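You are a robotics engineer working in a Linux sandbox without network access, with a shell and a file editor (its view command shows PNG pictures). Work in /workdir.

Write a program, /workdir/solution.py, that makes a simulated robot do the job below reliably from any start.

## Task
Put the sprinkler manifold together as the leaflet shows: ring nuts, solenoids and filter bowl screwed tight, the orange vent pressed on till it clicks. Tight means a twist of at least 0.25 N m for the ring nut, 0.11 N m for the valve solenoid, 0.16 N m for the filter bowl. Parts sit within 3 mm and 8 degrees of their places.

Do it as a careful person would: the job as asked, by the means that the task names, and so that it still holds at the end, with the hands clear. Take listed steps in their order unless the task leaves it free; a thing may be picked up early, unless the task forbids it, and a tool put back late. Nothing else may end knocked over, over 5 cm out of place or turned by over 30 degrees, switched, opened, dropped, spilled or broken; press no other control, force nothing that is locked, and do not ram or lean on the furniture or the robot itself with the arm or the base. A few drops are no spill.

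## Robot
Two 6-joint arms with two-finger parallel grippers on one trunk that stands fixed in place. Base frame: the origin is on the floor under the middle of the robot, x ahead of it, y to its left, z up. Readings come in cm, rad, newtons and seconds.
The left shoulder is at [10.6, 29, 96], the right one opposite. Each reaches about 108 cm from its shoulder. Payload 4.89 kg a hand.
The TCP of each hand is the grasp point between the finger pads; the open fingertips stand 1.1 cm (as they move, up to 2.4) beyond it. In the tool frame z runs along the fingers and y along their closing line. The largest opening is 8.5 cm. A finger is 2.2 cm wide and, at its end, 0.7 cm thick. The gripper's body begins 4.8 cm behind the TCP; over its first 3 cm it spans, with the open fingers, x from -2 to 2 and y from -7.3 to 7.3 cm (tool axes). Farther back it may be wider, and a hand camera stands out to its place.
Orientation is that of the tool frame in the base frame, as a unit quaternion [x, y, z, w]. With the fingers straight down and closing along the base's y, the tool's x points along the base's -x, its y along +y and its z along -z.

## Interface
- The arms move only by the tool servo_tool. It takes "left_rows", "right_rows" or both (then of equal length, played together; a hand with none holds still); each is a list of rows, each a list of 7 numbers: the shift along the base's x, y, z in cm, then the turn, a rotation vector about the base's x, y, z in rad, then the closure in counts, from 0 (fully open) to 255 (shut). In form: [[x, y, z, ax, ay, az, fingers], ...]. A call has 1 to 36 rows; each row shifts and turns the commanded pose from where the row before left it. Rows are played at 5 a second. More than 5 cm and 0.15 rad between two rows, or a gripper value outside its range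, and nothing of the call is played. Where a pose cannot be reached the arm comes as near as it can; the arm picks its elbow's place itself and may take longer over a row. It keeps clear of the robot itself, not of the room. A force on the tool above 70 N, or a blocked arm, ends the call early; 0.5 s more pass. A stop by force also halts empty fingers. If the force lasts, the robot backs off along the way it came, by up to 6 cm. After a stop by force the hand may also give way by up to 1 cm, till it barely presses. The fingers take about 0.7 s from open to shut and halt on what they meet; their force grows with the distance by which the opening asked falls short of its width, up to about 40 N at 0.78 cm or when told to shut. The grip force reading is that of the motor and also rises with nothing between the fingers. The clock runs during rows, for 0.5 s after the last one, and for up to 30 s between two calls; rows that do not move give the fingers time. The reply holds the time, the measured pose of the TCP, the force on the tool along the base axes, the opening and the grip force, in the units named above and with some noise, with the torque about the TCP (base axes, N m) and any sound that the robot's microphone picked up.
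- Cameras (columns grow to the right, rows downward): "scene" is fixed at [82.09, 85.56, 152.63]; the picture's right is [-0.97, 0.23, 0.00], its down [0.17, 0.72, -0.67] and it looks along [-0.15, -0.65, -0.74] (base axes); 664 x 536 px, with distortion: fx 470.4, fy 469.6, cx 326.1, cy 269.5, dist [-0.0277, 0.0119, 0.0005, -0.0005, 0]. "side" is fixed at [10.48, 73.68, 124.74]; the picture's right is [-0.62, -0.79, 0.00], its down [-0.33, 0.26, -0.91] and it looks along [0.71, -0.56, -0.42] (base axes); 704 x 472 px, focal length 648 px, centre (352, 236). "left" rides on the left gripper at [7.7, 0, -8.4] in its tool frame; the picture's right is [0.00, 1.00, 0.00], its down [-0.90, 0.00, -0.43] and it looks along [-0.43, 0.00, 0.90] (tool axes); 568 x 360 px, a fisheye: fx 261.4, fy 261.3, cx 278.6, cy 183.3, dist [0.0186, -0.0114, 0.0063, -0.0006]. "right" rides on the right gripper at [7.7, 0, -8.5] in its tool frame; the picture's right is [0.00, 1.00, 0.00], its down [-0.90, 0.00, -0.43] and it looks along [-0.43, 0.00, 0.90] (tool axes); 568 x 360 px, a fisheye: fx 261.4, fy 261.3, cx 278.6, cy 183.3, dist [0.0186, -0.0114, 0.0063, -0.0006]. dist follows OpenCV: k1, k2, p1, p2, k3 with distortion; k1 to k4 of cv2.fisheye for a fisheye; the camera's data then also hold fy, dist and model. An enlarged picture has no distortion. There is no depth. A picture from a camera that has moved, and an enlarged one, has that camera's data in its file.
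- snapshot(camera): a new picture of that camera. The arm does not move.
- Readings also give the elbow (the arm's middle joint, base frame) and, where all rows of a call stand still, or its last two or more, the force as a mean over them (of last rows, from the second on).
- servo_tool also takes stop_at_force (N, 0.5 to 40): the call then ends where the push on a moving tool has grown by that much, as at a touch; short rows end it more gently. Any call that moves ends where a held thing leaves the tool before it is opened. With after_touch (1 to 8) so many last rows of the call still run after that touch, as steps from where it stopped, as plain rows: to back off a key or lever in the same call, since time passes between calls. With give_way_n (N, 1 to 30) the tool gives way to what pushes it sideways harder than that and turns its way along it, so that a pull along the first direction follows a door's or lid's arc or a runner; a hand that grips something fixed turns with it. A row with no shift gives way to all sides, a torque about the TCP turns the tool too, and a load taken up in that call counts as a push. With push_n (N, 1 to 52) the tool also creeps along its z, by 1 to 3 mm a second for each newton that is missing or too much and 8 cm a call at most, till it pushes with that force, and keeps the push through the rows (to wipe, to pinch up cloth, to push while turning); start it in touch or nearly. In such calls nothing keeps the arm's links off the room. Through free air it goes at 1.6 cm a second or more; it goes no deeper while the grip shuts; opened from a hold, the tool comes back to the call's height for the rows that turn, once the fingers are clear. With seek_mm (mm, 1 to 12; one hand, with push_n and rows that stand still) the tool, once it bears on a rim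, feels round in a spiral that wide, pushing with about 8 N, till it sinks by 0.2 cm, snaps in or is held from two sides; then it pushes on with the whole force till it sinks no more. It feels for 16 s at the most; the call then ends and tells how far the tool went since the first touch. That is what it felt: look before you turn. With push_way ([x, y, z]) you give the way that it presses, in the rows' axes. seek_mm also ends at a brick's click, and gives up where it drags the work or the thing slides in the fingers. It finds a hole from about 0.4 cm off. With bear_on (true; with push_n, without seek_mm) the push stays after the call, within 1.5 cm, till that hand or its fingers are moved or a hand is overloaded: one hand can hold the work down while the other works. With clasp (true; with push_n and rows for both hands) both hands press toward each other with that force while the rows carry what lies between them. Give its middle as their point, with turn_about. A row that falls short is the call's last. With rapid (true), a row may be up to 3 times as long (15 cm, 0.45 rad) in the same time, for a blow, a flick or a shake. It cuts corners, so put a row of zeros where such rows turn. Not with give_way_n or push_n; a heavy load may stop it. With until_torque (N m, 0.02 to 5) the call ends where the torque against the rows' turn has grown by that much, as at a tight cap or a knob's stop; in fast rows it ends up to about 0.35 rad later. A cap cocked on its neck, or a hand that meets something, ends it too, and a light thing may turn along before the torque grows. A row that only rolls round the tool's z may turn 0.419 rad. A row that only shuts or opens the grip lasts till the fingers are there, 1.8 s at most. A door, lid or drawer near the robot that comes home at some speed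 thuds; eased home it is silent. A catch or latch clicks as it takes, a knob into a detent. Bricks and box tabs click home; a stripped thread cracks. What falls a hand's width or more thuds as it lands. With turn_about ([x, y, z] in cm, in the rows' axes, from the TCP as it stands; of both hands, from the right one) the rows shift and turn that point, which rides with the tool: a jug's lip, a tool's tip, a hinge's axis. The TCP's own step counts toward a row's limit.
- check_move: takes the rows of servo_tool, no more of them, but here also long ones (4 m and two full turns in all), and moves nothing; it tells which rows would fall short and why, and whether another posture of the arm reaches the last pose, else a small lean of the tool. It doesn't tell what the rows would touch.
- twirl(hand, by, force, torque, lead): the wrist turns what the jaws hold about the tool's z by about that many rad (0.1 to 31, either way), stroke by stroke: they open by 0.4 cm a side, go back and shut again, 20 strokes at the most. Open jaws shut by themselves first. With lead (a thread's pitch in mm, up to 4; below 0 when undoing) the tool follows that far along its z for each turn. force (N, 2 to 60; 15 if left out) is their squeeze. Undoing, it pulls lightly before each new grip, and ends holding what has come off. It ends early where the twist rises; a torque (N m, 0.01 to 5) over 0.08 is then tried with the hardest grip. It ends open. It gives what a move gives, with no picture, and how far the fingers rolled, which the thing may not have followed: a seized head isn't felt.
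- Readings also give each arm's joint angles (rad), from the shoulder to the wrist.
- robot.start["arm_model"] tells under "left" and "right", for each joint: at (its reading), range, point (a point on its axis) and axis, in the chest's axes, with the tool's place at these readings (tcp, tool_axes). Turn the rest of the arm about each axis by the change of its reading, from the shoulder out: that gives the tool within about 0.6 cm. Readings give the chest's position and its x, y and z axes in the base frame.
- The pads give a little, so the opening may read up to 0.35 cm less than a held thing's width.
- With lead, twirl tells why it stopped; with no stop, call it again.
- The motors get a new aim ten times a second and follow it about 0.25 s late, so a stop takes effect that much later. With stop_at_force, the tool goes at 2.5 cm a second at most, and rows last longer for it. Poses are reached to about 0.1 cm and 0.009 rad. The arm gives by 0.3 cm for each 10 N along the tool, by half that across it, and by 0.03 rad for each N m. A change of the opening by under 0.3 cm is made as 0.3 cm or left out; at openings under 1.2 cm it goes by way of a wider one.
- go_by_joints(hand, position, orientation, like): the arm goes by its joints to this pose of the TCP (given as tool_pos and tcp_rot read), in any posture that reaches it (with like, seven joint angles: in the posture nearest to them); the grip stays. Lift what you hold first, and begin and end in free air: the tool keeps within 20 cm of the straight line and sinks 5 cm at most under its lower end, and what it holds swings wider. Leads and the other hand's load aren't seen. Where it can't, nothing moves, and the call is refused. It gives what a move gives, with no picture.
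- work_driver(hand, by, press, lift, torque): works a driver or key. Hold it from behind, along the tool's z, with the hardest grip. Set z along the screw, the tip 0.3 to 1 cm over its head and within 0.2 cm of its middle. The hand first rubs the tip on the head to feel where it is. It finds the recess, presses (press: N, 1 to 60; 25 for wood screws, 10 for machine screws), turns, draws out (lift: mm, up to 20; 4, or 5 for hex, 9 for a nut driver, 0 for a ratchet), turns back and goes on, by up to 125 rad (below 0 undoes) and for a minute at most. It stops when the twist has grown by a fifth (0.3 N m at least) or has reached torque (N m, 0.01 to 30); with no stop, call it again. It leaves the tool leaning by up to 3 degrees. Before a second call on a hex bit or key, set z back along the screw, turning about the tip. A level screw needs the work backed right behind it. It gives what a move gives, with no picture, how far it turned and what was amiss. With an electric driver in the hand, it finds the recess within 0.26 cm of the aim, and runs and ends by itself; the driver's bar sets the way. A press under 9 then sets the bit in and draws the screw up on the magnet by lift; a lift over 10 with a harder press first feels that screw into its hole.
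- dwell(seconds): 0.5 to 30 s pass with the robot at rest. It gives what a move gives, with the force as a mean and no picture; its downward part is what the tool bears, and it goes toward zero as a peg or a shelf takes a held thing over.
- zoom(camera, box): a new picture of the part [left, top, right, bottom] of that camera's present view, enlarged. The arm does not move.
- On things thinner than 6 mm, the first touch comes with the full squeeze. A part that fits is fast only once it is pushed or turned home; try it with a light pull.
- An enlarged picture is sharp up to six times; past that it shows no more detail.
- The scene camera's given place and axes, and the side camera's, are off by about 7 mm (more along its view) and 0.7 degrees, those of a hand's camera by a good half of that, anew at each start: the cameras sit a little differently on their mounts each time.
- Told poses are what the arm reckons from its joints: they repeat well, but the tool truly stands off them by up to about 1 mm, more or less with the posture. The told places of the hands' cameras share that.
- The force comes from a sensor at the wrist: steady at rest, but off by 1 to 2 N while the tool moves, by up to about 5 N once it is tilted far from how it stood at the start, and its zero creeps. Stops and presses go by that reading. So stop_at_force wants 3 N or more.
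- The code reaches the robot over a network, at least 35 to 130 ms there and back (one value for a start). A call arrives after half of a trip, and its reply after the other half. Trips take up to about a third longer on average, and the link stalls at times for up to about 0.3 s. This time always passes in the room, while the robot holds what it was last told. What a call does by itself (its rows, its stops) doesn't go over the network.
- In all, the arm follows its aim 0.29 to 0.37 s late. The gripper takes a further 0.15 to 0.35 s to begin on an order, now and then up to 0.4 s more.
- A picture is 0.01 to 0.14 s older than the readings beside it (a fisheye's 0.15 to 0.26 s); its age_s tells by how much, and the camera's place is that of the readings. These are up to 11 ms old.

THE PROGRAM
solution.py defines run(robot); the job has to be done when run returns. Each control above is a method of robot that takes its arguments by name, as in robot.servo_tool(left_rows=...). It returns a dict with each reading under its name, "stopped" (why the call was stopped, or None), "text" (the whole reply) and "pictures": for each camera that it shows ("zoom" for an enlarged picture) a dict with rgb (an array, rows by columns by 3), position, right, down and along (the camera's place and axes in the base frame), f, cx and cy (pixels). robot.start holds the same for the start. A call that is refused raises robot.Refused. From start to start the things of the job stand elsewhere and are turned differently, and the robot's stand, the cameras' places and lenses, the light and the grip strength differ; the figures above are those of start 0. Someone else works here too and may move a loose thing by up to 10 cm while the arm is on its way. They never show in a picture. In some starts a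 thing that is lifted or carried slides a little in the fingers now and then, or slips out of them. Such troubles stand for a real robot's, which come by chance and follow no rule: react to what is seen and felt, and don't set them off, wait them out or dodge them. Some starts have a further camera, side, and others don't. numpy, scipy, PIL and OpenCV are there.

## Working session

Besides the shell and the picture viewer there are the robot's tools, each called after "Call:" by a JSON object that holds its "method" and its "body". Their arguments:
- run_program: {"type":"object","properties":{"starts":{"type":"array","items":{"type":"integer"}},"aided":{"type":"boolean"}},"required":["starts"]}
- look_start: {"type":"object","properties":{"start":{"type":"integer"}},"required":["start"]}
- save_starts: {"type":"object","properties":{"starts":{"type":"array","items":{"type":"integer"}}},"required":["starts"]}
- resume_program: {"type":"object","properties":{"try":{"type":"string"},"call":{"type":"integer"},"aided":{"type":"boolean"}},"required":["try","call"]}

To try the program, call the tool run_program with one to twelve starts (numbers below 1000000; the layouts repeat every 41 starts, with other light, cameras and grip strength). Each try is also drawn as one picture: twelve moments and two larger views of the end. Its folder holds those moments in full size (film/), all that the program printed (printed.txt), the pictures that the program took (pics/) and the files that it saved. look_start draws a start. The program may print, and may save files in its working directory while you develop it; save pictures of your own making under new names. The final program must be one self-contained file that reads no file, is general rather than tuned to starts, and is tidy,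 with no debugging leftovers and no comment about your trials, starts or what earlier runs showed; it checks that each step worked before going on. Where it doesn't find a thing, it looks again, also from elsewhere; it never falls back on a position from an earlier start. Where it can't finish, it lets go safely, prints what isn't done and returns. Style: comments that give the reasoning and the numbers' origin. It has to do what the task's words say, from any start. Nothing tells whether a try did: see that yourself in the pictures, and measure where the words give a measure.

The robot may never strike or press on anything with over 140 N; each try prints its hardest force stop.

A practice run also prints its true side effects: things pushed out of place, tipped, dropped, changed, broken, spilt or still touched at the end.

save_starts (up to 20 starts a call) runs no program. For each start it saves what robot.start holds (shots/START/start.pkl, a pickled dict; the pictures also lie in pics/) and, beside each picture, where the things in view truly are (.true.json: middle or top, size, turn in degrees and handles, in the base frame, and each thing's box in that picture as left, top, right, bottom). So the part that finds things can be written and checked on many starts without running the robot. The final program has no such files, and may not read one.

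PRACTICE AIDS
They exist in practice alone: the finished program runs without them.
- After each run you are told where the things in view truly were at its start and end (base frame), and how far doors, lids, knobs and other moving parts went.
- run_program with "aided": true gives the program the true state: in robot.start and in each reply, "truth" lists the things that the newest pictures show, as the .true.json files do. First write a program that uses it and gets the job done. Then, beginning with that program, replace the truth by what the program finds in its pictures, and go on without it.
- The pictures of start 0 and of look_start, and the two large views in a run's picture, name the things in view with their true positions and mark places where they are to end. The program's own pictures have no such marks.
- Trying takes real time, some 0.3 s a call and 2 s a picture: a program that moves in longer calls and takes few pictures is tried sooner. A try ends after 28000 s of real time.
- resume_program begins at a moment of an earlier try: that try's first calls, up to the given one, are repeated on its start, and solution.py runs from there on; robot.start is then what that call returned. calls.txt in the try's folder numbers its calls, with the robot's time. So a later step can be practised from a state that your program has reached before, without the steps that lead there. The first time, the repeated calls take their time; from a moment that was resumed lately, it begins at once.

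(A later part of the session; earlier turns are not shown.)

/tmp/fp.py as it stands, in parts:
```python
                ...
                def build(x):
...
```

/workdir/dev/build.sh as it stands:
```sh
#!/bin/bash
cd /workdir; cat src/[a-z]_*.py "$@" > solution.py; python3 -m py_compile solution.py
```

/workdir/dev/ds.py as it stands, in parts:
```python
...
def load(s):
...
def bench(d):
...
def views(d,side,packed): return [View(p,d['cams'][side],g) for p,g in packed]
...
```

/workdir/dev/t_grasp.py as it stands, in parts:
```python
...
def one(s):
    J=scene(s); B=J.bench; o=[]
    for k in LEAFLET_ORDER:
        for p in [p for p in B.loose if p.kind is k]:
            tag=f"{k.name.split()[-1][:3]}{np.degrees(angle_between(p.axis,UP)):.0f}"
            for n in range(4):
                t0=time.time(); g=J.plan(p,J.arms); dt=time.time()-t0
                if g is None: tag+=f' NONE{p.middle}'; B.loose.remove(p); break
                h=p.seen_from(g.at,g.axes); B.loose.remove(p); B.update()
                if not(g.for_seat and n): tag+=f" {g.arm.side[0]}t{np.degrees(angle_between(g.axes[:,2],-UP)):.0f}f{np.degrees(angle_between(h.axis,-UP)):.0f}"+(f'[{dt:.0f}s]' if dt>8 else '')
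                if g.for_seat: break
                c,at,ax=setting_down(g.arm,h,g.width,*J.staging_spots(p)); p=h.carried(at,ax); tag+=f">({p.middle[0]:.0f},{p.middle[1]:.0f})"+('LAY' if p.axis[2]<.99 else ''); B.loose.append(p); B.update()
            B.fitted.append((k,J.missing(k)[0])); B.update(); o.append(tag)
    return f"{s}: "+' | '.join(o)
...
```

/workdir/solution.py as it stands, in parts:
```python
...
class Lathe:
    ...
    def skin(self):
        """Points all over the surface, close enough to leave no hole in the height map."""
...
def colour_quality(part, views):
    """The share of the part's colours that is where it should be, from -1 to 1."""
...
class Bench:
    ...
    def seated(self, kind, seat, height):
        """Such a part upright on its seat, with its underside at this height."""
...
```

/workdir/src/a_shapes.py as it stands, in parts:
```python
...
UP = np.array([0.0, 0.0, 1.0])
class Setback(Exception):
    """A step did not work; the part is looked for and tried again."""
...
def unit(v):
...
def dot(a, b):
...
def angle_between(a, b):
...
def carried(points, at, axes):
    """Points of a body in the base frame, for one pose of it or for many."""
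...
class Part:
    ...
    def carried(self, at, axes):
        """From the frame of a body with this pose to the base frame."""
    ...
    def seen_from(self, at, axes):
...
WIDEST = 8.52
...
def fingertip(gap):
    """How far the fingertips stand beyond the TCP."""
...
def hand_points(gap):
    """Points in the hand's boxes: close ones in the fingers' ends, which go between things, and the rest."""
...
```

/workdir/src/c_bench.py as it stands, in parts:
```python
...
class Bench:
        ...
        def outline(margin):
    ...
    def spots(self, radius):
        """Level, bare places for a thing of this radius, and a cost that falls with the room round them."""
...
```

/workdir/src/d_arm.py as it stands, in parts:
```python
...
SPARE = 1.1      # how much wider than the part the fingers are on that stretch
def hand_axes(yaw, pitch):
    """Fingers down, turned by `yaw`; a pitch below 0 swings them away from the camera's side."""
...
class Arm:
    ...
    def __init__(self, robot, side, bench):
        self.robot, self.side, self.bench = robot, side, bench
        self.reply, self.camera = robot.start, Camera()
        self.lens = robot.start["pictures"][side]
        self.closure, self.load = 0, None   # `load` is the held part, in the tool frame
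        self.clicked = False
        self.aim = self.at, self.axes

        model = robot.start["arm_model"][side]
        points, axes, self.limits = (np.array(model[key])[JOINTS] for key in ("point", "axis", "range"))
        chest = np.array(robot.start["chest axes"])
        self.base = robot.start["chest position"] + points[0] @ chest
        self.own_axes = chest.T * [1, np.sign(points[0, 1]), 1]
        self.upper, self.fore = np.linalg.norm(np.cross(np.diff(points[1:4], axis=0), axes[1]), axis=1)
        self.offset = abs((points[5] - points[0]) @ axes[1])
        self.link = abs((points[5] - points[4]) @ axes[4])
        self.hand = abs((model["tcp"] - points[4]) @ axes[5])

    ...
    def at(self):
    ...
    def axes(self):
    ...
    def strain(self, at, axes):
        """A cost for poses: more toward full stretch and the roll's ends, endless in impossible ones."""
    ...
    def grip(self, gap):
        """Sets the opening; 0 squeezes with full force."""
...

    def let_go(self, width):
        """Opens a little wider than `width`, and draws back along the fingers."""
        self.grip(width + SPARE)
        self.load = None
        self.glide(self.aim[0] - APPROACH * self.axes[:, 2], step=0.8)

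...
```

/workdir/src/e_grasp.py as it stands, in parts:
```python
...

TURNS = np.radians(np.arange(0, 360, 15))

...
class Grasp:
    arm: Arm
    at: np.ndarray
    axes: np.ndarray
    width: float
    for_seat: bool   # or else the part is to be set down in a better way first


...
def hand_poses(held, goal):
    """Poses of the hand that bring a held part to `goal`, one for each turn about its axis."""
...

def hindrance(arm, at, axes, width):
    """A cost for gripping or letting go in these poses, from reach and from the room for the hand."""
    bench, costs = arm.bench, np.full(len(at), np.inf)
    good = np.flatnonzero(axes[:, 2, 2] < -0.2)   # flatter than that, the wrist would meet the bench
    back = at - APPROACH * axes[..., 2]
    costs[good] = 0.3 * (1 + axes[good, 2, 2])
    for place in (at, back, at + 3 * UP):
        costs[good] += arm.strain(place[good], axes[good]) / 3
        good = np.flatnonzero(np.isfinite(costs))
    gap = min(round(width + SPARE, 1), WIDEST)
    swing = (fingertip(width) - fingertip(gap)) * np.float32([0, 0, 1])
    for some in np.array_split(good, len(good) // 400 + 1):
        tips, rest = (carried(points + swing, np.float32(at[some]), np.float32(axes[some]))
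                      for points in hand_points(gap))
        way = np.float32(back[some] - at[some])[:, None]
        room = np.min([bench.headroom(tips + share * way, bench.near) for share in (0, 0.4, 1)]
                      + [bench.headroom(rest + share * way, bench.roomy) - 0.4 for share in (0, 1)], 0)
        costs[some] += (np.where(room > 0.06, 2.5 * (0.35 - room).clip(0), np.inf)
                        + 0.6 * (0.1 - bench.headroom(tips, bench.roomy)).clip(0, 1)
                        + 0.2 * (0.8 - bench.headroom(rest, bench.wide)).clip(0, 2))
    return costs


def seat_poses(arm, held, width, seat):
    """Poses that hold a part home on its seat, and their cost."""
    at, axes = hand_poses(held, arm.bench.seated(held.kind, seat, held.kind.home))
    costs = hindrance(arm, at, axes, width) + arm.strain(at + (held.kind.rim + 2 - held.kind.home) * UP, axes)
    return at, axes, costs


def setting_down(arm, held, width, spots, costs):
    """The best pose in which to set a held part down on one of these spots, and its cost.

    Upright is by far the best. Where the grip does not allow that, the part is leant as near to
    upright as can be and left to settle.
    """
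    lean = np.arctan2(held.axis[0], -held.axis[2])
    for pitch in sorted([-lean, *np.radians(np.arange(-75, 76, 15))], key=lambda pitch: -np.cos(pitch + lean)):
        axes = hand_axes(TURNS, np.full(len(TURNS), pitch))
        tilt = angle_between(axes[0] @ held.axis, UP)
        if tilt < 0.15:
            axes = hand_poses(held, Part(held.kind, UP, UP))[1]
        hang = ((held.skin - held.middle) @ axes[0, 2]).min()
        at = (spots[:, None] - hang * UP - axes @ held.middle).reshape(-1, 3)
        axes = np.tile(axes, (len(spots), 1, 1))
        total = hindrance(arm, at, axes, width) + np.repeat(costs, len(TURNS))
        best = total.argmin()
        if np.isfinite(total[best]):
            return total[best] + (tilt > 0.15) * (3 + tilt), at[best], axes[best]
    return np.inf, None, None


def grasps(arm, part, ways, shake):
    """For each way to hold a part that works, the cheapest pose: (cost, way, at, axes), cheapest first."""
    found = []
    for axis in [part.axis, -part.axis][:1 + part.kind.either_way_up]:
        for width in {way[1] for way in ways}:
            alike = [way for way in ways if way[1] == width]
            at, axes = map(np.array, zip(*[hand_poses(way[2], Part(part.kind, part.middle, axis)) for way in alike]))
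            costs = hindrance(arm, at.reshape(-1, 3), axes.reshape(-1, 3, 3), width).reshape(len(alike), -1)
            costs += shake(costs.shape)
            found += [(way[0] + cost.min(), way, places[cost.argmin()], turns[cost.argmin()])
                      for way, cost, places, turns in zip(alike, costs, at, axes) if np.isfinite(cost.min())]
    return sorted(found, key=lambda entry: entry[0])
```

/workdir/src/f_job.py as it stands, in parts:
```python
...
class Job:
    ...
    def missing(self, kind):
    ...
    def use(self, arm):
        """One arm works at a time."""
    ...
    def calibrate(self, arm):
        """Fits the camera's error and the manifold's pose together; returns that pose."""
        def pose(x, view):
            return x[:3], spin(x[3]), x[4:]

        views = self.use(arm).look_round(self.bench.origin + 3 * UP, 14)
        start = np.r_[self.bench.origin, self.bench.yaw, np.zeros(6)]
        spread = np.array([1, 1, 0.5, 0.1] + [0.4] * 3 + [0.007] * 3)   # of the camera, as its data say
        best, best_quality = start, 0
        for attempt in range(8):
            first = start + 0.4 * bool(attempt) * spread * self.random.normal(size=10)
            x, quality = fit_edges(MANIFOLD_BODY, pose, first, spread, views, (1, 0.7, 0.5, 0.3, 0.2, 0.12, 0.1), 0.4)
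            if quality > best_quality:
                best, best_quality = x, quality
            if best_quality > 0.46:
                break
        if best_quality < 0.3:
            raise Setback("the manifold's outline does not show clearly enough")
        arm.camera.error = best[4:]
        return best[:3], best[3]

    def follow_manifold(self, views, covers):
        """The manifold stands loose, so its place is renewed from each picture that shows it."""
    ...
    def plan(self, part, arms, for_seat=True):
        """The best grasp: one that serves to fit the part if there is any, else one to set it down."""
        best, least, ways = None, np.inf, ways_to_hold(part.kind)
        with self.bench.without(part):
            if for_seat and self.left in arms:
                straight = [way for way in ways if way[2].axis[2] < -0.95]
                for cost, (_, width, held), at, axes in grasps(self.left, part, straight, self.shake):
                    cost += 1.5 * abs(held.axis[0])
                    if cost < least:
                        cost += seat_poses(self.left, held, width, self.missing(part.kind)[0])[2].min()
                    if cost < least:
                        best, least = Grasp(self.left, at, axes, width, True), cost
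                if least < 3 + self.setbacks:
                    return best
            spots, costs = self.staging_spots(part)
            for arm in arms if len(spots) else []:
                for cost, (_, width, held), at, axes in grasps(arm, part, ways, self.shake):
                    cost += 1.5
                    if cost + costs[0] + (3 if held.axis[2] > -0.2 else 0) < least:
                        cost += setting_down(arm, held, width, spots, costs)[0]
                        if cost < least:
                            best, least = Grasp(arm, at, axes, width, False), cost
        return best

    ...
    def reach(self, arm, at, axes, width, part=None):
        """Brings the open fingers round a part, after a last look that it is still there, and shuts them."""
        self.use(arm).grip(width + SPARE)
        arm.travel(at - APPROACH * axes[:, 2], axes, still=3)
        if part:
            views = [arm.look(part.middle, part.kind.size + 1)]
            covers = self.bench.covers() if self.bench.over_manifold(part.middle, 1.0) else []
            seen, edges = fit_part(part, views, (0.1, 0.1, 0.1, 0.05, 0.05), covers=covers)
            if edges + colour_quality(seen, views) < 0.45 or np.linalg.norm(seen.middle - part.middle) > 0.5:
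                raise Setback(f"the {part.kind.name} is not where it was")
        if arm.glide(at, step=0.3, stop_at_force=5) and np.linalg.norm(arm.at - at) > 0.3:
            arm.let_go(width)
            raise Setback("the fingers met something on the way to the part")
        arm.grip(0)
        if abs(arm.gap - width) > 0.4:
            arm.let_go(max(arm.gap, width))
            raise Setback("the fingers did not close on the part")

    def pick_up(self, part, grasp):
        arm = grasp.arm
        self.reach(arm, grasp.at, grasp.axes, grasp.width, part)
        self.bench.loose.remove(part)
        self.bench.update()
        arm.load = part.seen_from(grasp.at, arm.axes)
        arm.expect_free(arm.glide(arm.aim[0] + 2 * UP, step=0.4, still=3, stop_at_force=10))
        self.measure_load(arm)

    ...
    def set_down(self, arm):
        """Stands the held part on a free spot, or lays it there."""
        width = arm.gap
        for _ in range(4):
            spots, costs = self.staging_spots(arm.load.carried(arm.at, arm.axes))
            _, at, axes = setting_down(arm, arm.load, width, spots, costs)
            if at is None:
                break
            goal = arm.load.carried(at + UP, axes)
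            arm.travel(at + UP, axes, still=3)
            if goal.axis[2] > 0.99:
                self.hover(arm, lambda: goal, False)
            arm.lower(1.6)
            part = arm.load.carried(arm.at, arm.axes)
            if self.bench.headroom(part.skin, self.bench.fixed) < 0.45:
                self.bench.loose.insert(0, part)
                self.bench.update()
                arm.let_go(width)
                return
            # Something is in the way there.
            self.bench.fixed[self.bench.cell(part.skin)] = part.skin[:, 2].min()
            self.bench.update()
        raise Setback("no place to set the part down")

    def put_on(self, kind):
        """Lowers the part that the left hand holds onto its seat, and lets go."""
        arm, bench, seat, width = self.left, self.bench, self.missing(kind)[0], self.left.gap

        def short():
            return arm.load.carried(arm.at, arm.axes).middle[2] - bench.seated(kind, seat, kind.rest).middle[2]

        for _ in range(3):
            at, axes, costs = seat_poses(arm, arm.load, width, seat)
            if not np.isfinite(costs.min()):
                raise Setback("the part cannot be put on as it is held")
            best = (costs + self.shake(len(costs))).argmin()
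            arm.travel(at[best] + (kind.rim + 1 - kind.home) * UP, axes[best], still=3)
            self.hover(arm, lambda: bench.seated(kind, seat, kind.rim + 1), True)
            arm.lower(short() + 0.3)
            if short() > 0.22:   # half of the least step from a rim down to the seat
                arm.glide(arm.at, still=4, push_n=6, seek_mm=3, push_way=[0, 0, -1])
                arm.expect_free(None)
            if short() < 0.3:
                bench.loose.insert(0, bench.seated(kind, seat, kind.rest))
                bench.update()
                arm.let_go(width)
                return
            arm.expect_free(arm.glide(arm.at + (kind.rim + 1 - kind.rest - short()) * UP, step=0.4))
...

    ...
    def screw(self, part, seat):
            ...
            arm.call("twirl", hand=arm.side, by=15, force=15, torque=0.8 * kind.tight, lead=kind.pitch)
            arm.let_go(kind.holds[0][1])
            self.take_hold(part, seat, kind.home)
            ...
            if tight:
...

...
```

```bash
cd /workdir; python3 - <<'E'
p='src/e_grasp.py'; s=open(p).read()
s=s.replace("sorted([-lean, *np.radians(np.arange(-75, 76, 15))], key=lambda pitch: -np.cos(pitch + lean))","sorted([lean, *np.radians(np.arange(-75, 76, 15))], key=lambda pitch: -np.cos(pitch - lean))")
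s=s.replace('''def hindrance(arm, at, axes, width):
    """A cost for gripping or letting go in these poses, from reach and from the room for the hand."""''','''def hindrance(arm, at, axes, width, spare=SPARE, shelter=None):
    """A cost for gripping or letting go in these poses, from reach and from the room for the hand.

    `shelter` is a held part that goes into a cup: what is within its radius can follow it there.
    """''')
s=s.replace('''    gap = min(round(width + SPARE, 1), WIDEST)
    swing = (fingertip(width) - fingertip(gap)) * np.float32([0, 0, 1])
''','''    gap = min(round(width + spare, 1), WIDEST)
    points = [own + (fingertip(width) - fingertip(gap)) * np.float32(UP) for own in hand_points(gap)]
    if shelter:
        off_axis = np.linalg.norm(np.cross(points[0] - shelter.middle, shelter.axis), axis=1)
        points[0] = points[0][off_axis > shelter.kind.radius + 0.1]
''')
s=s.replace('''        tips, rest = (carried(points + swing, np.float32(at[some]), np.float32(axes[some]))
                      for points in hand_points(gap))
''','''        tips, rest = (carried(own, np.float32(at[some]), np.float32(axes[some])) for own in points)
''')
s=s.replace('''    costs = hindrance(arm, at, axes, width) + arm.strain(at + (held.kind.rim + 2 - held.kind.home) * UP, axes)
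    return at, axes, costs''','''    above = at + (held.kind.rim + 2 - held.kind.home) * UP
    return at, axes, hindrance(arm, at, axes, width, SEAT_SPARE, held) + arm.strain(above, axes)''')
s=s.replace('''TURNS = np''','''SEAT_SPARE = 0.6   # the fingers open by no more than this on a seat: so they fit into a valve's cup
TURNS = np''')
open(p,'w').write(s)
p='src/d_arm.py'; s=open(p).read()
s=s.replace('''    def let_go(self, width):
        """Opens a little wider than `width`, and draws back along the fingers."""
        self.grip(width + SPARE)
''','''    def let_go(self, spare=SPARE):
        """Opens a little, and draws back along the fingers."""
        self.grip(self.width + spare)
''')
s=s.replace('''        self.closure, self.load = 0, None   # `load` is the held part, in the tool frame
''','''        self.closure = 0
        self.load, self.width = None, 0.0   # the held part, in the tool frame, and its width at the pads
''')
open(p,'w').write(s)
p='src/f_job.py'; s=open(p).read()
s=s.replace('''        self.use(arm).grip(width + SPARE)
''','''        arm.width = width
        self.use(arm).grip(width + SPARE)
''')
s=s.replace('''            arm.let_go(width)
            raise Setback("the fingers met''','''            arm.let_go()
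            raise Setback("the fingers met''')
s=s.replace("arm.let_go(max(arm.gap, width))","arm.let_go()")
s=s.replace('''        width = arm.gap
''','')
s=s.replace("setting_down(arm, arm.load, width,","setting_down(arm, arm.load, arm.width,")
s=s.replace('''                arm.let_go(width)
                return
            # Some''','''                arm.let_go()
                return
            # Some''')
s=s.replace("arm, bench, seat, width = self.left, self.bench, self.missing(kind)[0], self.left.gap","arm, bench, seat = self.left, self.bench, self.missing(kind)[0]")
s=s.replace("seat_poses(arm, arm.load, width, seat)","seat_poses(arm, arm.load, arm.width, seat)")
s=s.replace("arm.let_go(width)","arm.let_go(SEAT_SPARE)")
s=s.replace("arm.let_go(kind.holds[0][1])","arm.let_go()")
open(p,'w').write(s)
E
cd dev; export OMP_NUM_THREADS=1; time python3 t_grasp.py
```

```text
0: dia1 lt1f0 | dia2 lt2f0 | spr81 lt6f75>(77,53)LAY | spr1 lt1f0 | bon32 lt32f0 | bon0 lt0f0 | nut1 lt1f0 | nut1 lt15f15 | sol90 lt45f45>(89,10) | sol90 rt30f60>(89,10) | scr0 lt0f0 | bow0 rt0f0>(75,-4) | ven2 rt17f15>(75,-4)
1: dia1 lt1f0 | dia25 lt5f30>(83,48) | spr2 lt2f0 | spr0 lt0f0 | bon0 lt0f0 | bon0 lt0f0 | nut1 lt1f0 | nut1 lt1f0 | sol90 rt21f75>(67,-23) | sol90 rt33f60>(79,-8) | scr0 lt0f0 | bow94 lt34f60>(88,9) | ven2 rt17f15>(88,8)
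3: dia1 lt1f0 | dia1 lt1f0 | spr1 lt1f0 | spr8 lt8f0 | bon8 lt8f0 | bon1 lt1f0 | nut0 lt0f0 | nut2 lt15f15 | sol90 lt30f60>(76,-5) | sol90 rt15f75>(76,-6)LAY | scr0 lt0f0 | bow97 rt27f75>(76,-6) | ven2 lt16f15
4: dia1 lt1f0 | dia2 lt2f0 | spr0 lt0f0 | spr1 lt16f15 | bon0 lt0f0 | bon22 lt22f0 | nut0 lt0f0 | nut16 lt16f15 | sol89 lt29f60>(91,16) | sol89 lt44f45>(91,16) | scr0 lt0f0 | bow105 rt14f105>(67,1)LAY | ven2 rt32f30>(74,-14)
7: dia38 lt38f0 | dia37 lt8f45>(86,46) | spr1 lt1f0 | spr1 lt1f0 | bon0 lt0f0 | bon0 lt0f0 | nut0 lt15f15 | nut0 lt0f0 | sol91 rt31f60>(79,-2) | sol90 rt33f60>(79,-2) | scr0 lt0f0 | bow89 rt29f60>(79,-2) | ven2 rt32f30>(79,-2)
8: dia1 lt1f0 | dia33 lt33f0 | spr1 lt1f0 | spr0 lt0f0 | bon0 lt0f0 | bon0 lt0f0 | nut1 lt1f0 | nut1 lt1f0 | sol90 rt45f45>(75,-4) | sol90 rt15f75>(69,6) | scr90 lt30f120>(69,62)LAY | bow94 rt34f60>(75,-4) | ven87 lt33f120>(75,-4)LAY rt15f60>(75,-4)
11: dia31 lt31f0 | dia2 lt2f0 | spr0 lt0f0 | spr0 lt0f0 | bon0 lt0f0 | bon0 lt0f0 | nut20 lt20f0 | nut22 lt22f0 | sol90 rt33f60>(78,-9) | sol90 rt15f90>(78,-10)LAY | scr90 lt15f75>(76,52) | bow0 rt0f0>(78,-9) | ven2 rt32f30>(78,-9)
15: dia1 lt1f0 | dia39 lt39f0 | spr0 lt0f0 | spr3 lt3f0 | bon0 lt0f0 | bon22 lt22f0 | nut1 lt1f0 | nut14 lt23f15 | sol90 rt33f60>(71,-2) | sol90 rt60f30>(71,-2) | scr0 lt0f0 | bow0 rt0f0>(71,-2) | ven1 rt16f15>(71,-2)
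18: dia2 lt2f0 | dia20 lt10f30>(91,30) | spr0 lt0f0 | spr6 lt6f0 | bon32 lt32f0 | bon0 lt0f0 | nut19 lt19f0 | nut20 rt20f0>(77,-7) | sol90 lt30f60>(78,-8) | sol90 lt30f60>(77,-9) | scr0 lt0f0 | bow104 rt15f105>(77,-7)LAY | ven1 lt16f15
22: dia27 lt27f0 | dia2 lt2f0 | spr1 lt1f0 | spr1 lt1f0 | bon4 lt4f0 | bon0 lt0f0 | nut18 lt18f0 | nut1 lt1f0 | sol90 rt30f60>(78,-4) | sol120 rt15f105>(75,8)LAY | scr0 lt0f0 | bow93 lt36f60>(85,8) | ven2 rt32f30>(85,7)
24: dia41 lt41f0 | dia2 lt2f0 | spr1 lt1f0 | spr5 lt5f0 | bon24 lt24f0 | bon0 lt0f0 | nut1 lt1f0 | nut1 lt1f0 | sol90 rt0f90>(78,-10)LAY rt30f0>(78,-10) | sol90 rt33f60>(78,-10) | scr0 lt0f0 | bow93 rt33f60>(77,7) | ven2 rt31f30>(78,-10)
26: dia1 lt1f0 | dia35 lt35f0 | spr2 lt2f0 | spr0 lt0f0 | bon0 lt0f0 | bon0 lt0f0 | nut0 lt0f0 | nut13 lt13f0 | sol90 rt60f30>(79,-1) | sol90 rt45f45>(79,-1) | scr0 lt0f0 | bow79 lt36f45>(77,-2) | ven85 lt16f90>(79,-1)LAY
real	2m12.140s
user	4m16.697s
sys	0m1.888s
```

```bash
cd /workdir; python3 - <<'E'
p='src/e_grasp.py'; s=open(p).read()
a=s.index("def setting_down("); b=s.index("def grasps(")
s=s[:a]+'''def settling(kind, tilt):
    """A cost for letting a part go with its axis this far from upright."""
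    tipping = np.arctan2(kind.outline[1][0], kind.height / 2)
    if tilt < 0.75 * tipping:
        return 0 if tilt < 0.1 else 1.5 + tilt
    lies_still = kind.height > 2 * kind.radius and abs(tilt - np.pi / 2) < 0.15
    return 3 if lies_still else 5 + tilt


def setting_down(arm, held, width, spots, costs, limit=np.inf):
    """The cheapest pose, below `limit`, in which to set a held part down on one of these spots.

    Where the grip does not let it be stood up, it is laid down with its top toward the arm, so
    that the next grip can come from that end. Returns the cost and the pose.
    """
    lean, best = np.arctan2(held.axis[0], -held.axis[2]), (limit, None, None)
    pitches = np.r_[lean + np.radians([0, -90, 90]), np.radians(np.arange(-75, 76, 15))]
    tilts = angle_between(hand_axes(0 * pitches, pitches) @ held.axis, UP)
    for own, pitch in sorted((settling(held.kind, tilt), pitch) for tilt, pitch in zip(tilts, pitches)):
        if own + costs.min(initial=np.inf) >= best[0]:
            break
        axes = hand_axes(TURNS, pitch + 0 * TURNS) if own else hand_poses(held, Part(held.kind, UP, UP))[1]
        hang = ((held.skin - held.middle) @ axes[0, 2]).min()
        at = (spots[:, None] - hang * UP - axes @ held.middle).reshape(-1, 3)
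        axes = np.tile(axes, (len(spots), 1, 1))
        total = own + hindrance(arm, at, axes, width) + np.repeat(costs, len(TURNS))
        total += bool(own) * 0.6 * (1 + dot(axes @ held.axis, unit((at - arm.base) * [1, 1, 0])))
        if total.min() < best[0]:
            best = total.min(), at[total.argmin()], axes[total.argmin()]
    return best


'''+s[b:]
s=s.replace('''    width: float
    for_seat''','''    width: float
    held: Part       # in the tool frame
    for_seat''')
open(p,'w').write(s)
p='src/f_job.py'; s=open(p).read()
s=s.replace("Grasp(self.left, at, axes, width, True)","Grasp(self.left, at, axes, width, held, True)")
a=s.index("            for arm in arms if len(spots)"); b=s.index("        return best\n\n    # ---- handling")
s=s[:a]+'''            for arm in arms:
                for cost, (_, width, held), at, axes in grasps(arm, part, ways, self.shake):
                    # The 1.5 stands for the second grip that this will take.
                    rest, place, _ = setting_down(arm, held, width, spots, costs, least - cost - 1.5)
                    if place is not None:
                        best, least = Grasp(arm, at, axes, width, held, False), cost + 1.5 + rest
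'''+s[b:]
s=s.replace("arm.load = part.seen_from(grasp.at, arm.axes)","arm.load = grasp.held")
open(p,'w').write(s)
E
cd dev; sed -i 's/h=p.seen_from(g.at,g.axes)/h=g.held/' t_grasp.py; export OMP_NUM_THREADS=1; time python3 t_grasp.py | sed 's/\(dia\|spr\|bon\|nut\|scr\)[0-9]* lt[0-9]*f[015]* | //g'
```

```text
0: spr81 lt21f60>(84,44)LAY | sol90 lt45f45>(89,10) | sol90 rt30f60>(89,10) | bow0 rt0f0>(75,-4) | ven2 rt17f15>(75,-4)
1: dia25 lt5f30>(83,48) | sol90 rt21f75>(67,-23) | sol90 rt33f60>(79,-8) | bow94 lt34f60>(88,9) | ven2 rt17f15>(88,8)
3: sol90 lt30f60>(76,-5) | sol90 rt0f90>(76,-6)LAY rt30f60>(76,-6) | bow97 rt27f75>(76,-6) | ven2 lt16f15
4: sol89 lt29f60>(91,16) | sol89 lt44f45>(91,16) | bow105 rt33f90>(67,1)LAY lt45f45>(90,24) | ven2 rt32f30>(74,-14)
7: dia37 lt8f45>(86,46) | sol91 rt31f60>(79,-2) | sol90 rt33f60>(79,-2) | bow89 rt29f60>(79,-2) | ven2 rt32f30>(79,-2)
8: sol90 rt45f45>(75,-4) | sol90 rt15f75>(69,6) | scr90 lt30f60>(81,41) | bow94 rt34f60>(75,-4) | ven87 rt18f105>(75,-4)LAY lt60f30>(75,-4)
11: sol90 rt33f60>(78,-9) | sol90 lt45f90>(78,-10)LAY lt30f60>(78,-10) | scr90 lt15f75>(76,52) | bow0 rt0f0>(78,-9) | ven2 rt32f30>(78,-9)
15: sol90 rt33f60>(71,-2) | sol90 rt60f30>(71,-2) | bow0 rt0f0>(71,-2) | ven1 rt16f15>(71,-2)
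18: dia20 lt10f30>(91,30) | nut20 rt20f0>(77,-7) | sol90 lt30f60>(78,-8) | sol90 lt30f60>(77,-9) | bow104 rt33f90>(77,-7)LAY rt45f45>(77,-7) | ven1 lt16f15
22: sol90 rt30f60>(78,-4) | sol120 lt15f105>(81,9)LAY lt30f60>(76,9) | bow93 lt36f60>(85,8) | ven2 rt32f30>(85,7)
24: sol90 rt0f90>(78,-10)LAY rt30f60>(78,-10) | sol90 rt33f60>(78,-10) | bow93 rt33f60>(77,7) | ven2 rt31f30>(78,-10)
26: sol90 rt60f30>(79,-1) | sol90 rt45f45>(79,-1) | bow79 lt36f45>(77,-2) | ven85 lt16f90>(79,-1)LAY rt60f30>(79,-1)
real	0m59.316s
user	1m52.865s
sys	0m1.720s
```

```bash
cd /workdir; ls runs/014_start0 runs/014_start0/pics | head -24; cat runs/014_start0/pics/$(ls runs/014_start0/pics | grep zoom | grep json | head -1) | head -c 700; du -sh runs/014_start0; df -h /workdir | tail -1; head -5 runs/014_start0/calls.txt; cat dev/resume.py | cut -c1-200
```

```text
runs/014_start0:
calls.txt
film
film.png
log.pkl
log.txt
pics
printed.txt
solution.py

runs/014_start0/pics:
000_left.json
000_left.png
000_right.json
000_right.png
000_scene.json
000_scene.png
000_side.json
000_side.png
005_zoom.json
005_zoom.png
007_zoom.json
007_zoom.png
009_zoom.json
{"position": [76.3, 61.82, 113.4], "right": [-0.0005, 1.0, 0.0], "down": [0.9022, 0.0004, 0.4313], "along": [0.4313, 0.0003, -0.9022], "f": 328.4, "cx": 282.8, "cy": 337.2, "age_s": 0.2}83M	runs/014_start0
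/dev/vda        252G  3.5G   78G   5% /
1 2.8 s servo_tool
2 3.9 s servo_tool
3 6.7 s servo_tool
4 6.8 s zoom
5 9.1 s servo_tool

ARM={'left': {'at': [-0.33737, 0.18134, 0.0, 1.54776, 1.72962, 1.5701, -0.33755], 'range': [[-2.96706, 2.96706], [-1.65806, 1.95477], [0.0, 0.0], [0.03491, 2.86234], [-1.15192, 4.76475], [-2.96706, 2.
def resumed(robot):
    r=robot.dwell(seconds=0.5); robot.start.update(r); robot.start['arm_model']=ARM
```

```bash
cd /workdir; cat > dev/h_log.py <<'E'


# ======== development harness: logs only
import sys,pickle,time,traceback,copy
np.set_printoptions(precision=2,suppress=True,linewidth=250)
class H: truth=[]; calls=0; zooms=0; t=0; events=[]; last={}; job=None; log=None
SHORT={'diaphragm':'valve diaphragm','spring':'bonnet spring','bonnet':'valve bonnet','solenoid':'valve solenoid'}
def say(*a): print(f'{H.t:6.0f} c{H.calls}',*a,file=H.log)
def terr(p):
    T=[t for t in H.truth if t['name']==SHORT.get(p.kind.name,p.kind.name)]
    if not T: return None
    t=min(T,key=lambda t:np.linalg.norm(p.middle-t['centre'])); return (p.middle-t['centre']).round(2),t.get('tilt')
def tilt(p): return round(float(np.degrees(angle_between(p.axis,UP))))
def pk(p): return p and (p.kind.name,np.array(p.middle),np.array(p.axis))
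def vk(v): return dict(n=v.n,f=v.focal,cx=v.centre[0]+.5,cy=v.centre[1]+.5,position=v.told_at,along=v.told_axes[:,2],right=v.told_axes[:,0],gap=v.gap,side=v.side)
def state():
    B=H.job.bench; return dict(origin=B.origin,yaw=B.yaw,fitted=[(k.name,s) for k,s in B.fitted],loose=[pk(p) for p in B.loose],truth=H.truth,call=H.calls)
class Proxy:
    def __init__(s,r): s.r=r; s.start=r.start; s.Refused=r.Refused
    def __getattr__(s,name):
        def f(**k):
            H.calls+=1; r=getattr(s.r,name)(**k); H.t=r.get('time',H.t)
            if name=='zoom': H.zooms+=1; H.truth=r.get('truth',[])
            else:
                side='left' if 'left_rows' in k or k.get('hand')=='left' else 'right'
                notes=[l for l in r['text'].split('\n') if any(w in l for w in('heard','rolled','went since','strokes'))]
                if r['stopped'] or notes or 'push_n' in k:
                    say('  ~',name[:5],{a:b for a,b in k.items() if 'rows' not in a and a not in('hand','push_way')},str(r['stopped']).split('hand): ')[-1][:60],notes,np.array(r[side+'_tool_pos']),'F',np.array(r[side+'_ft_force']),'Mz',r[side+'_moment'][2],'gap',r[side+'_finger_gap'])
            return r
        return f
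def wrap(owner,name):
    def deco(f):
        old=owner[name] if isinstance(owner,dict) else getattr(owner,name); new=lambda *a,**k:f(old,*a,**k)
        owner.__setitem__(name,new) if isinstance(owner,dict) else setattr(owner,name,new)
    return deco
@wrap(Arm,'zoom')
def _(old,s,box): v=old(s,box); v.n=H.zooms-1; v.side=s.side; H.last.setdefault('views',[]).append(v); H.last['views']=H.last['views'][-8:]; return v
@wrap(globals(),'best_pose')
def _(old,*a,**k): r=old(*a,**k); H.last['pose']=r; return r
@wrap(globals(),'fit_part')
def _(old,*a,**k): r=old(*a,**k); H.last.setdefault('fits',[]).append(r); H.last['fits']=H.last['fits'][-6:]; return r
@wrap(Bench,'fit_manifold')
def _(old,s,views,*a):
    st=state(); r=old(s,views,*a); say(f'  man q{r[2]:.2f} d',r[0]-s.origin,f'{np.degrees(r[1]-s.yaw):.2f}')
    H.events.append(dict(e='man',views=[vk(v) for v in views],covers=[(c.outline,c.at,c.axes[:,2]) for c in a[2]],r=r,**st)); return r
@wrap(Job,'calibrate')
def _(old,s,arm): r=old(s,arm); say('cal',arm.side,r,arm.camera.error*[10,10,10,1e3,1e3,1e3]); return r
@wrap(Bench,'find_parts')
def _(old,s,views,*a,**k):
    st=state(); old(s,views,*a,**k); say('parts',*[f'{p.kind.name.split()[-1][:3]}({p.middle[0]:.0f},{p.middle[1]:.0f})' for p in s.loose])
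    H.events.append(dict(e='parts',views=[vk(v) for v in views],**st))
@wrap(Job,'examine')
def _(old,s,guess,arm):
    st=state(); r=old(s,guess,arm); p,e,c=H.last['pose']; views=H.last['views'][-3:]
    seat=min((p.middle-s.bench.seated(p.kind,x,p.kind.home).middle for x in p.kind.seats),key=np.linalg.norm)
    say('examine',guess.kind.name,arm.side,'OK' if r else 'NONE',p.middle,f'tilt {tilt(p)} e{e:.2f} c{c:.2f} err',terr(p),f'seat {seat}' if np.linalg.norm(seat)<4 else '',f'pic{views[0].n}')
    H.events.append(dict(e='examine',views=[vk(v) for v in views],guess=pk(guess),r=(pk(p),e,c),after=state(),**st)); return r
@wrap(Job,'pick_up')
def _(old,s,part,g):
    say('pick',g.arm.side,'SEAT' if g.for_seat else 'stage',f'hand tilt {np.degrees(angle_between(g.axes[:,2],-UP)):.0f} held',g.held.middle,f'lean {np.degrees(np.arctan2(g.held.axis[0],-g.held.axis[2])):.0f} w{g.width}'); return old(s,part,g)
@wrap(Job,'reach')
def _(old,s,arm,at,axes,width,part=None):
    H.last['fits']=[]
    try: return old(s,arm,at,axes,width,part)
    finally:
        if part and H.last['fits']:
            p,e=H.last['fits'][-1]; v=H.last['views'][-1]; say(f'  pre e{e:.2f} c{colour_quality(p,[v]):.2f} d',p.middle-part.middle,'err',terr(part),f'gap {arm.gap} pic{v.n}')
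            H.events.append(dict(e='pre',views=[vk(v)],guess=pk(part),**state()))
@wrap(Job,'measure_load')
def _(old,s,arm):
    before=arm.load; st=state(); v=old(s,arm); p=arm.load.carried(arm.at,arm.axes); e=[e for q,e in H.last['fits'] if np.allclose(q.middle,p.middle)]
    say(f'  load {"e%.2f"%e[0] if e else "KEPT"} c{colour_quality(p,[v]):.2f} d',arm.load.middle-before.middle,f'turned {np.degrees(angle_between(arm.load.axis,before.axis)):.1f} err',terr(p),f'pic{v.n}')
    H.events.append(dict(e='load',views=[vk(v)],before=pk(before),r=pk(arm.load),at=arm.at,axes=arm.axes,**{**st,'truth':H.truth})); return v
@wrap(Arm,'lower')
def _(old,s,d):
    old(s,d); p=s.load.carried(s.at,s.axes); say('  lowered',p.middle,f'low {p.skin[:,2].min()-s.bench.level:.2f} rest {p.kind.rest} tilt {tilt(p)}')
for n in ('screw','press','set_down','search'):
    wrap(Job,n)(lambda old,*a,n=n:(say(n),old(*a))[1])
@wrap(Job,'fit')
def _(old,s,kind):
    H.events.append(dict(e='fit',kind=kind.name,**state())); say('=====',kind.name); r=old(s,kind); dump(); return r
@wrap(Setback,'__init__')
def _(old,s,*a): say('!!!!! SETBACK',*a); old(s,*a)
@wrap(Job,'__init__')
def _(old,s,r): H.job=s; old(s,r)
def dump():
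    B=H.job.bench; pickle.dump(dict(events=H.events,cams={a.side:(a.camera.error,a.camera.wood) for a in H.job.arms},bench={k:getattr(B,k) for k in('level','fixed','boards','bare','open','leaflet')}),open('log.pkl','wb'))
plain_run=run
def run(robot):
    H.log=open('log.txt','w',buffering=1); out=sys.stdout; sys.stdout=H.log
    try: plain_run(Proxy(robot))
    except Exception: traceback.print_exc(file=H.log); print('CRASH',file=out)
    dump(); say('end; cpu',round(time.process_time()),'fitted',len(H.job.bench.fitted)); print('fitted',len(H.job.bench.fitted),file=out)
E
dev/build.sh dev/h_log.py; python3 -m pyflakes solution.py 2>/dev/null | head; python3 -c "
import json;print([t for t in json.load(open('shots/0/pics/000_scene.true.json'))['things']][2])"
```

```text
{'name': 'bonnet spring', 'centre': [78.1, 59.8, 74.8], 'size': [1.6, 1.6, 2.2], 'yaw': 179.0, 'tilt': 90, 'foot_top_z': [73.8, 75.8], 'box': [304, 475, 316, 492]}
```

Call:
{"method": "run_program", "body": {"starts": [0,1,4,8], "aided": true}}

```text
start 0: the program ran to its end; ended at 2421 s after 1049 calls; force stops 0; side effects: none; picture: runs/015_start0/film.png
truly, at the start (base frame, cm): sprinkler manifold middle [76.1, 17.9, 77.5], turned -91.0 degrees; valve diaphragm middle [79.9, 38.9, 76.2], turned 171.0 degrees; bonnet spring middle [78.1, 59.8, 74.8], turned 179.0 degrees; valve bonnet middle [69.9, 53.6, 76.2], turned 18.0 degrees; valve diaphragm middle [94.7, 41.5, 76.2], turned -52.0 degrees; bonnet spring middle [97.0, 46.5, 75.1], turned -147.0 degrees; valve bonnet middle [83.6, 51.7, 76.6], turned 16.0 degrees; filter screen middle [87.4, 57.4, 78.1], turned -55.0 degrees; ring nut middle [76.0, -10.9, 76.1], turned 27.0 degrees; valve solenoid middle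 [87.2, -11.5, 76.5], turned 1.0 degrees; ring nut middle [76.6, -20.7, 76.1], turned 82.0 degrees; valve solenoid middle [85.2, -0.5, 76.5], turned 85.0 degrees; filter bowl middle [91.0, -16.2, 78.5], turned -89.0 degrees; air vent middle [93.7, -8.3, 76.8], turned 97.0 degrees; parts board middle [83.0, 46.5, 75.0], turned -90.0 degrees; parts board middle [82.6, -10.8, 75.0], turned -89.0 degrees
truly, at the end (base frame, cm): sprinkler manifold middle [75.6, 17.8, 77.5], turned -92.0 degrees; valve diaphragm middle [73.0, 8.9, 80.1], turned 155.0 degrees; bonnet spring middle [73.2, 17.9, 80.6], turned -156.0 degrees; valve bonnet middle [72.9, 8.9, 80.9], turned -32.0 degrees; valve diaphragm middle [73.2, 17.9, 80.1], turned -28.0 degrees; bonnet spring middle [73.0, 8.8, 80.6], turned -29.0 degrees; valve bonnet middle [73.2, 17.8, 80.9], turned -69.0 degrees; filter screen middle [73.4, 26.9, 81.9], turned -70.0 degrees; ring nut middle [72.9, 8.9, 80.1], turned -22.0 degrees; valve solenoid middle [79.5, 8.7, 81.4], turned -46.0 degrees; ring nut middle [73.2, 17.9, 80.1], turned 33.0 degrees; valve solenoid middle [79.8, 17.7, 81.4], turned -71.0 degrees; filter bowl middle [73.4, 26.9, 82.4], turned -61.0 degrees; air vent middle [80.0, 26.7, 80.6], turned 127.0 degrees
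fitted 13

start 1: the program ran to its end; ended at 2352 s after 963 calls; force stops 0; side effects: none; picture: runs/015_start1/film.png
truly, at the start (base frame, cm): sprinkler manifold middle [81.2, 21.6, 77.5], turned -165.0 degrees; valve diaphragm middle [84.1, 40.3, 76.2], turned 72.0 degrees; bonnet spring middle [70.6, 59.0, 75.1], turned -35.0 degrees; valve bonnet middle [76.7, 42.2, 76.6], turned -15.0 degrees; valve diaphragm middle [96.6, 41.8, 75.7], turned 56.0 degrees; bonnet spring middle [89.7, 36.3, 76.3], turned 93.0 degrees; valve bonnet middle [86.6, 56.6, 76.6], turned -14.0 degrees; filter screen middle [89.9, 48.9, 78.1], turned -8.0 degrees; ring nut middle [77.5, -1.5, 76.1], turned 65.0 degrees; valve solenoid middle [80.6, -18.1, 76.5], turned -147.0 degrees; ring nut middle [71.9, -11.9, 76.1], turned -26.0 degrees; valve solenoid middle [83.9, -9.8, 76.5], turned 58.0 degrees; filter bowl middle [91.7, -15.5, 77.2], turned 154.0 degrees; air vent middle [94.6, -6.8, 76.8], turned -146.0 degrees; parts board middle [82.6, -9.2, 75.0], turned -97.0 degrees; parts board middle [83.3, 46.1, 75.0], turned -89.0 degrees
truly, at the end (base frame, cm): sprinkler manifold middle [80.7, 21.4, 77.5], turned -168.0 degrees; valve diaphragm middle [80.1, 23.7, 80.1], turned 63.0 degrees; bonnet spring middle [80.2, 23.6, 80.6], turned -139.0 degrees; valve bonnet middle [80.2, 23.7, 80.9], turned -37.0 degrees; valve diaphragm middle [71.4, 21.8, 80.1], turned -29.0 degrees; bonnet spring middle [71.4, 21.7, 80.6], turned 98.0 degrees; valve bonnet middle [71.4, 21.8, 80.9], turned 8.0 degrees; filter screen middle [88.9, 25.6, 81.9], turned -22.0 degrees; ring nut middle [71.3, 21.8, 80.1], turned 155.0 degrees; valve solenoid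 middle [81.5, 17.3, 81.4], turned -169.0 degrees; ring nut middle [80.1, 23.7, 80.1], turned -17.0 degrees; valve solenoid middle [72.7, 15.3, 81.4], turned 97.0 degrees; filter bowl middle [88.9, 25.6, 82.4], turned -28.0 degrees; air vent middle [90.3, 19.2, 80.6], turned 155.0 degrees
fitted 13

start 4: the program ran to its end; ended at 230 s after 115 calls; force stops 0; side effects: valves spring1 is still touched; picture: runs/015_start4/film.png
truly, at the start (base frame, cm): sprinkler manifold middle [77.8, 14.0, 77.5], turned -76.0 degrees; valve diaphragm middle [85.3, 34.2, 76.2], turned -173.0 degrees; bonnet spring middle [74.2, 43.3, 76.3], turned 77.0 degrees; valve bonnet middle [74.4, 54.9, 75.4], turned -126.0 degrees; valve diaphragm middle [98.0, 41.4, 75.0], turned 101.0 degrees; bonnet spring middle [100.2, 36.5, 75.1], turned 155.0 degrees; valve bonnet middle [84.2, 54.3, 76.0], turned -103.0 degrees; filter screen middle [78.5, 37.8, 78.1], turned -122.0 degrees; ring nut middle [77.8, -8.9, 76.1], turned -82.0 degrees; valve solenoid middle [84.7, -4.8, 76.5], turned 69.0 degrees; ring nut middle [70.9, -25.6, 75.7], turned 126.0 degrees; valve solenoid middle [78.6, -15.4, 76.5], turned 24.0 degrees; filter bowl middle [96.0, -19.9, 76.6], turned 35.0 degrees; air vent middle [100.0, -12.1, 75.6], turned -175.0 degrees; parts board middle [82.7, -15.6, 75.0], turned -94.0 degrees; parts board middle [83.0, 41.5, 75.0], turned -90.0 degrees
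truly, at the end (base frame, cm): sprinkler manifold middle [77.8, 14.0, 77.5], turned -76.0 degrees; valve diaphragm middle [75.5, 13.5, 80.1], turned 170.0 degrees; bonnet spring middle [74.2, 43.3, 76.3], turned 76.0 degrees; valve bonnet middle [74.4, 54.9, 75.4], turned -126.0 degrees; valve diaphragm middle [77.7, 4.8, 80.1], turned 74.0 degrees; bonnet spring middle [100.2, 36.7, 77.1], turned 155.0 degrees; valve bonnet middle [84.2, 54.3, 76.0], turned -103.0 degrees; filter screen middle [78.5, 37.8, 78.1], turned -122.0 degrees; ring nut middle [77.8, -8.9, 76.1], turned -82.0 degrees; valve solenoid middle [84.7, -4.8, 76.5], turned 69.0 degrees; ring nut middle [70.9, -25.6, 75.7], turned 126.0 degrees; valve solenoid middle [78.6, -15.4, 76.5], turned 24.0 degrees; filter bowl middle [96.0, -19.9, 76.6], turned 35.0 degrees; air vent middle [100.0, -12.1, 75.6], turned -175.0 degrees; parts board middle [83.0, 41.5, 75.0], turned -90.0 degrees; leaflet middle [114.0, 17.6, 87.3], turned -92.0 degrees
fitted 2

start 8: the program ran to its end; ended at 2435 s after 1094 calls; force stops 0; side effects: none; picture: runs/015_start8/film.png
truly, at the start (base frame, cm): sprinkler manifold middle [79.8, 17.5, 77.5], turned 166.0 degrees; valve diaphragm middle [74.4, 37.0, 76.2], turned 167.0 degrees; bonnet spring middle [75.3, 52.2, 76.3], turned -162.0 degrees; valve bonnet middle [94.7, 60.4, 75.4], turned 19.0 degrees; valve diaphragm middle [94.0, 34.7, 75.8], turned -9.0 degrees; bonnet spring middle [89.3, 38.6, 76.3], turned 47.0 degrees; valve bonnet middle [82.7, 53.5, 76.6], turned 135.0 degrees; filter screen middle [77.7, 63.9, 75.1], turned 52.0 degrees; ring nut middle [86.6, 1.0, 76.1], turned -73.0 degrees; valve solenoid middle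 [85.7, -6.5, 76.5], turned 78.0 degrees; ring nut middle [71.8, -12.6, 76.1], turned 91.0 degrees; valve solenoid middle [87.2, -18.7, 76.5], turned -114.0 degrees; filter bowl middle [100.6, -14.3, 76.0], turned 163.0 degrees; air vent middle [95.6, -2.6, 75.5], turned 69.0 degrees; parts board middle [82.3, -9.4, 75.0], turned -86.0 degrees
truly, at the end (base frame, cm): sprinkler manifold middle [79.2, 17.7, 77.5], turned 163.0 degrees; valve diaphragm middle [71.4, 22.6, 80.1], turned 117.0 degrees; bonnet spring middle [79.9, 19.9, 80.6], turned 178.0 degrees; valve bonnet middle [71.3, 22.6, 80.9], turned -24.0 degrees; valve diaphragm middle [79.9, 19.9, 80.1], turned 112.0 degrees; bonnet spring middle [71.4, 22.6, 80.6], turned 42.0 degrees; valve bonnet middle [79.9, 19.9, 80.9], turned 111.0 degrees; filter screen middle [88.5, 17.3, 81.9], turned 41.0 degrees; ring nut middle [71.3, 22.6, 80.1], turned -115.0 degrees; valve solenoid middle [69.4, 16.3, 81.4], turned -152.0 degrees; ring nut middle [79.9, 19.9, 80.1], turned 119.0 degrees; valve solenoid middle [78.0, 13.6, 81.4], turned -153.0 degrees; filter bowl middle [88.5, 17.3, 82.4], turned -45.0 degrees; air vent middle [86.6, 11.0, 80.6], turned -133.0 degrees
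fitted 13
```

```bash
cd /workdir
tail -42 runs/015_start4/log.txt | cut -c1-210
```

```text
spring: no place to set the part down
   230 c115 set_down
   230 c115 !!!!! SETBACK no place to set the part down
spring: no place to set the part down
   230 c115 set_down
   230 c115 !!!!! SETBACK no place to set the part down
spring: no place to set the part down
   230 c115 set_down
   230 c115 !!!!! SETBACK no place to set the part down
spring: no place to set the part down
   230 c115 set_down
   230 c115 !!!!! SETBACK no place to set the part down
spring: no place to set the part down
   230 c115 set_down
   230 c115 !!!!! SETBACK no place to set the part down
spring: no place to set the part down
   230 c115 set_down
   230 c115 !!!!! SETBACK no place to set the part down
spring: no place to set the part down
   230 c115 set_down
   230 c115 !!!!! SETBACK no place to set the part down
spring: no place to set the part down
   230 c115 set_down
   230 c115 !!!!! SETBACK no place to set the part down
spring: no place to set the part down
   230 c115 set_down
   230 c115 !!!!! SETBACK no place to set the part down
spring: no place to set the part down
   230 c115 set_down
   230 c115 !!!!! SETBACK no place to set the part down
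spring: no place to set the part down
   230 c115 set_down
   230 c115 !!!!! SETBACK no place to set the part down
spring: no place to set the part down
   230 c115 set_down
   230 c115 !!!!! SETBACK no place to set the part down
spring: no place to set the part down
   230 c115 set_down
   230 c115 !!!!! SETBACK no place to set the part down
no place to set the part down
Not fitted: spring, spring, bonnet, bonnet, ring nut, ring nut, solenoid, solenoid, filter screen, filter bowl, air vent.
   230 c115 end; cpu 49 fitted 2
```

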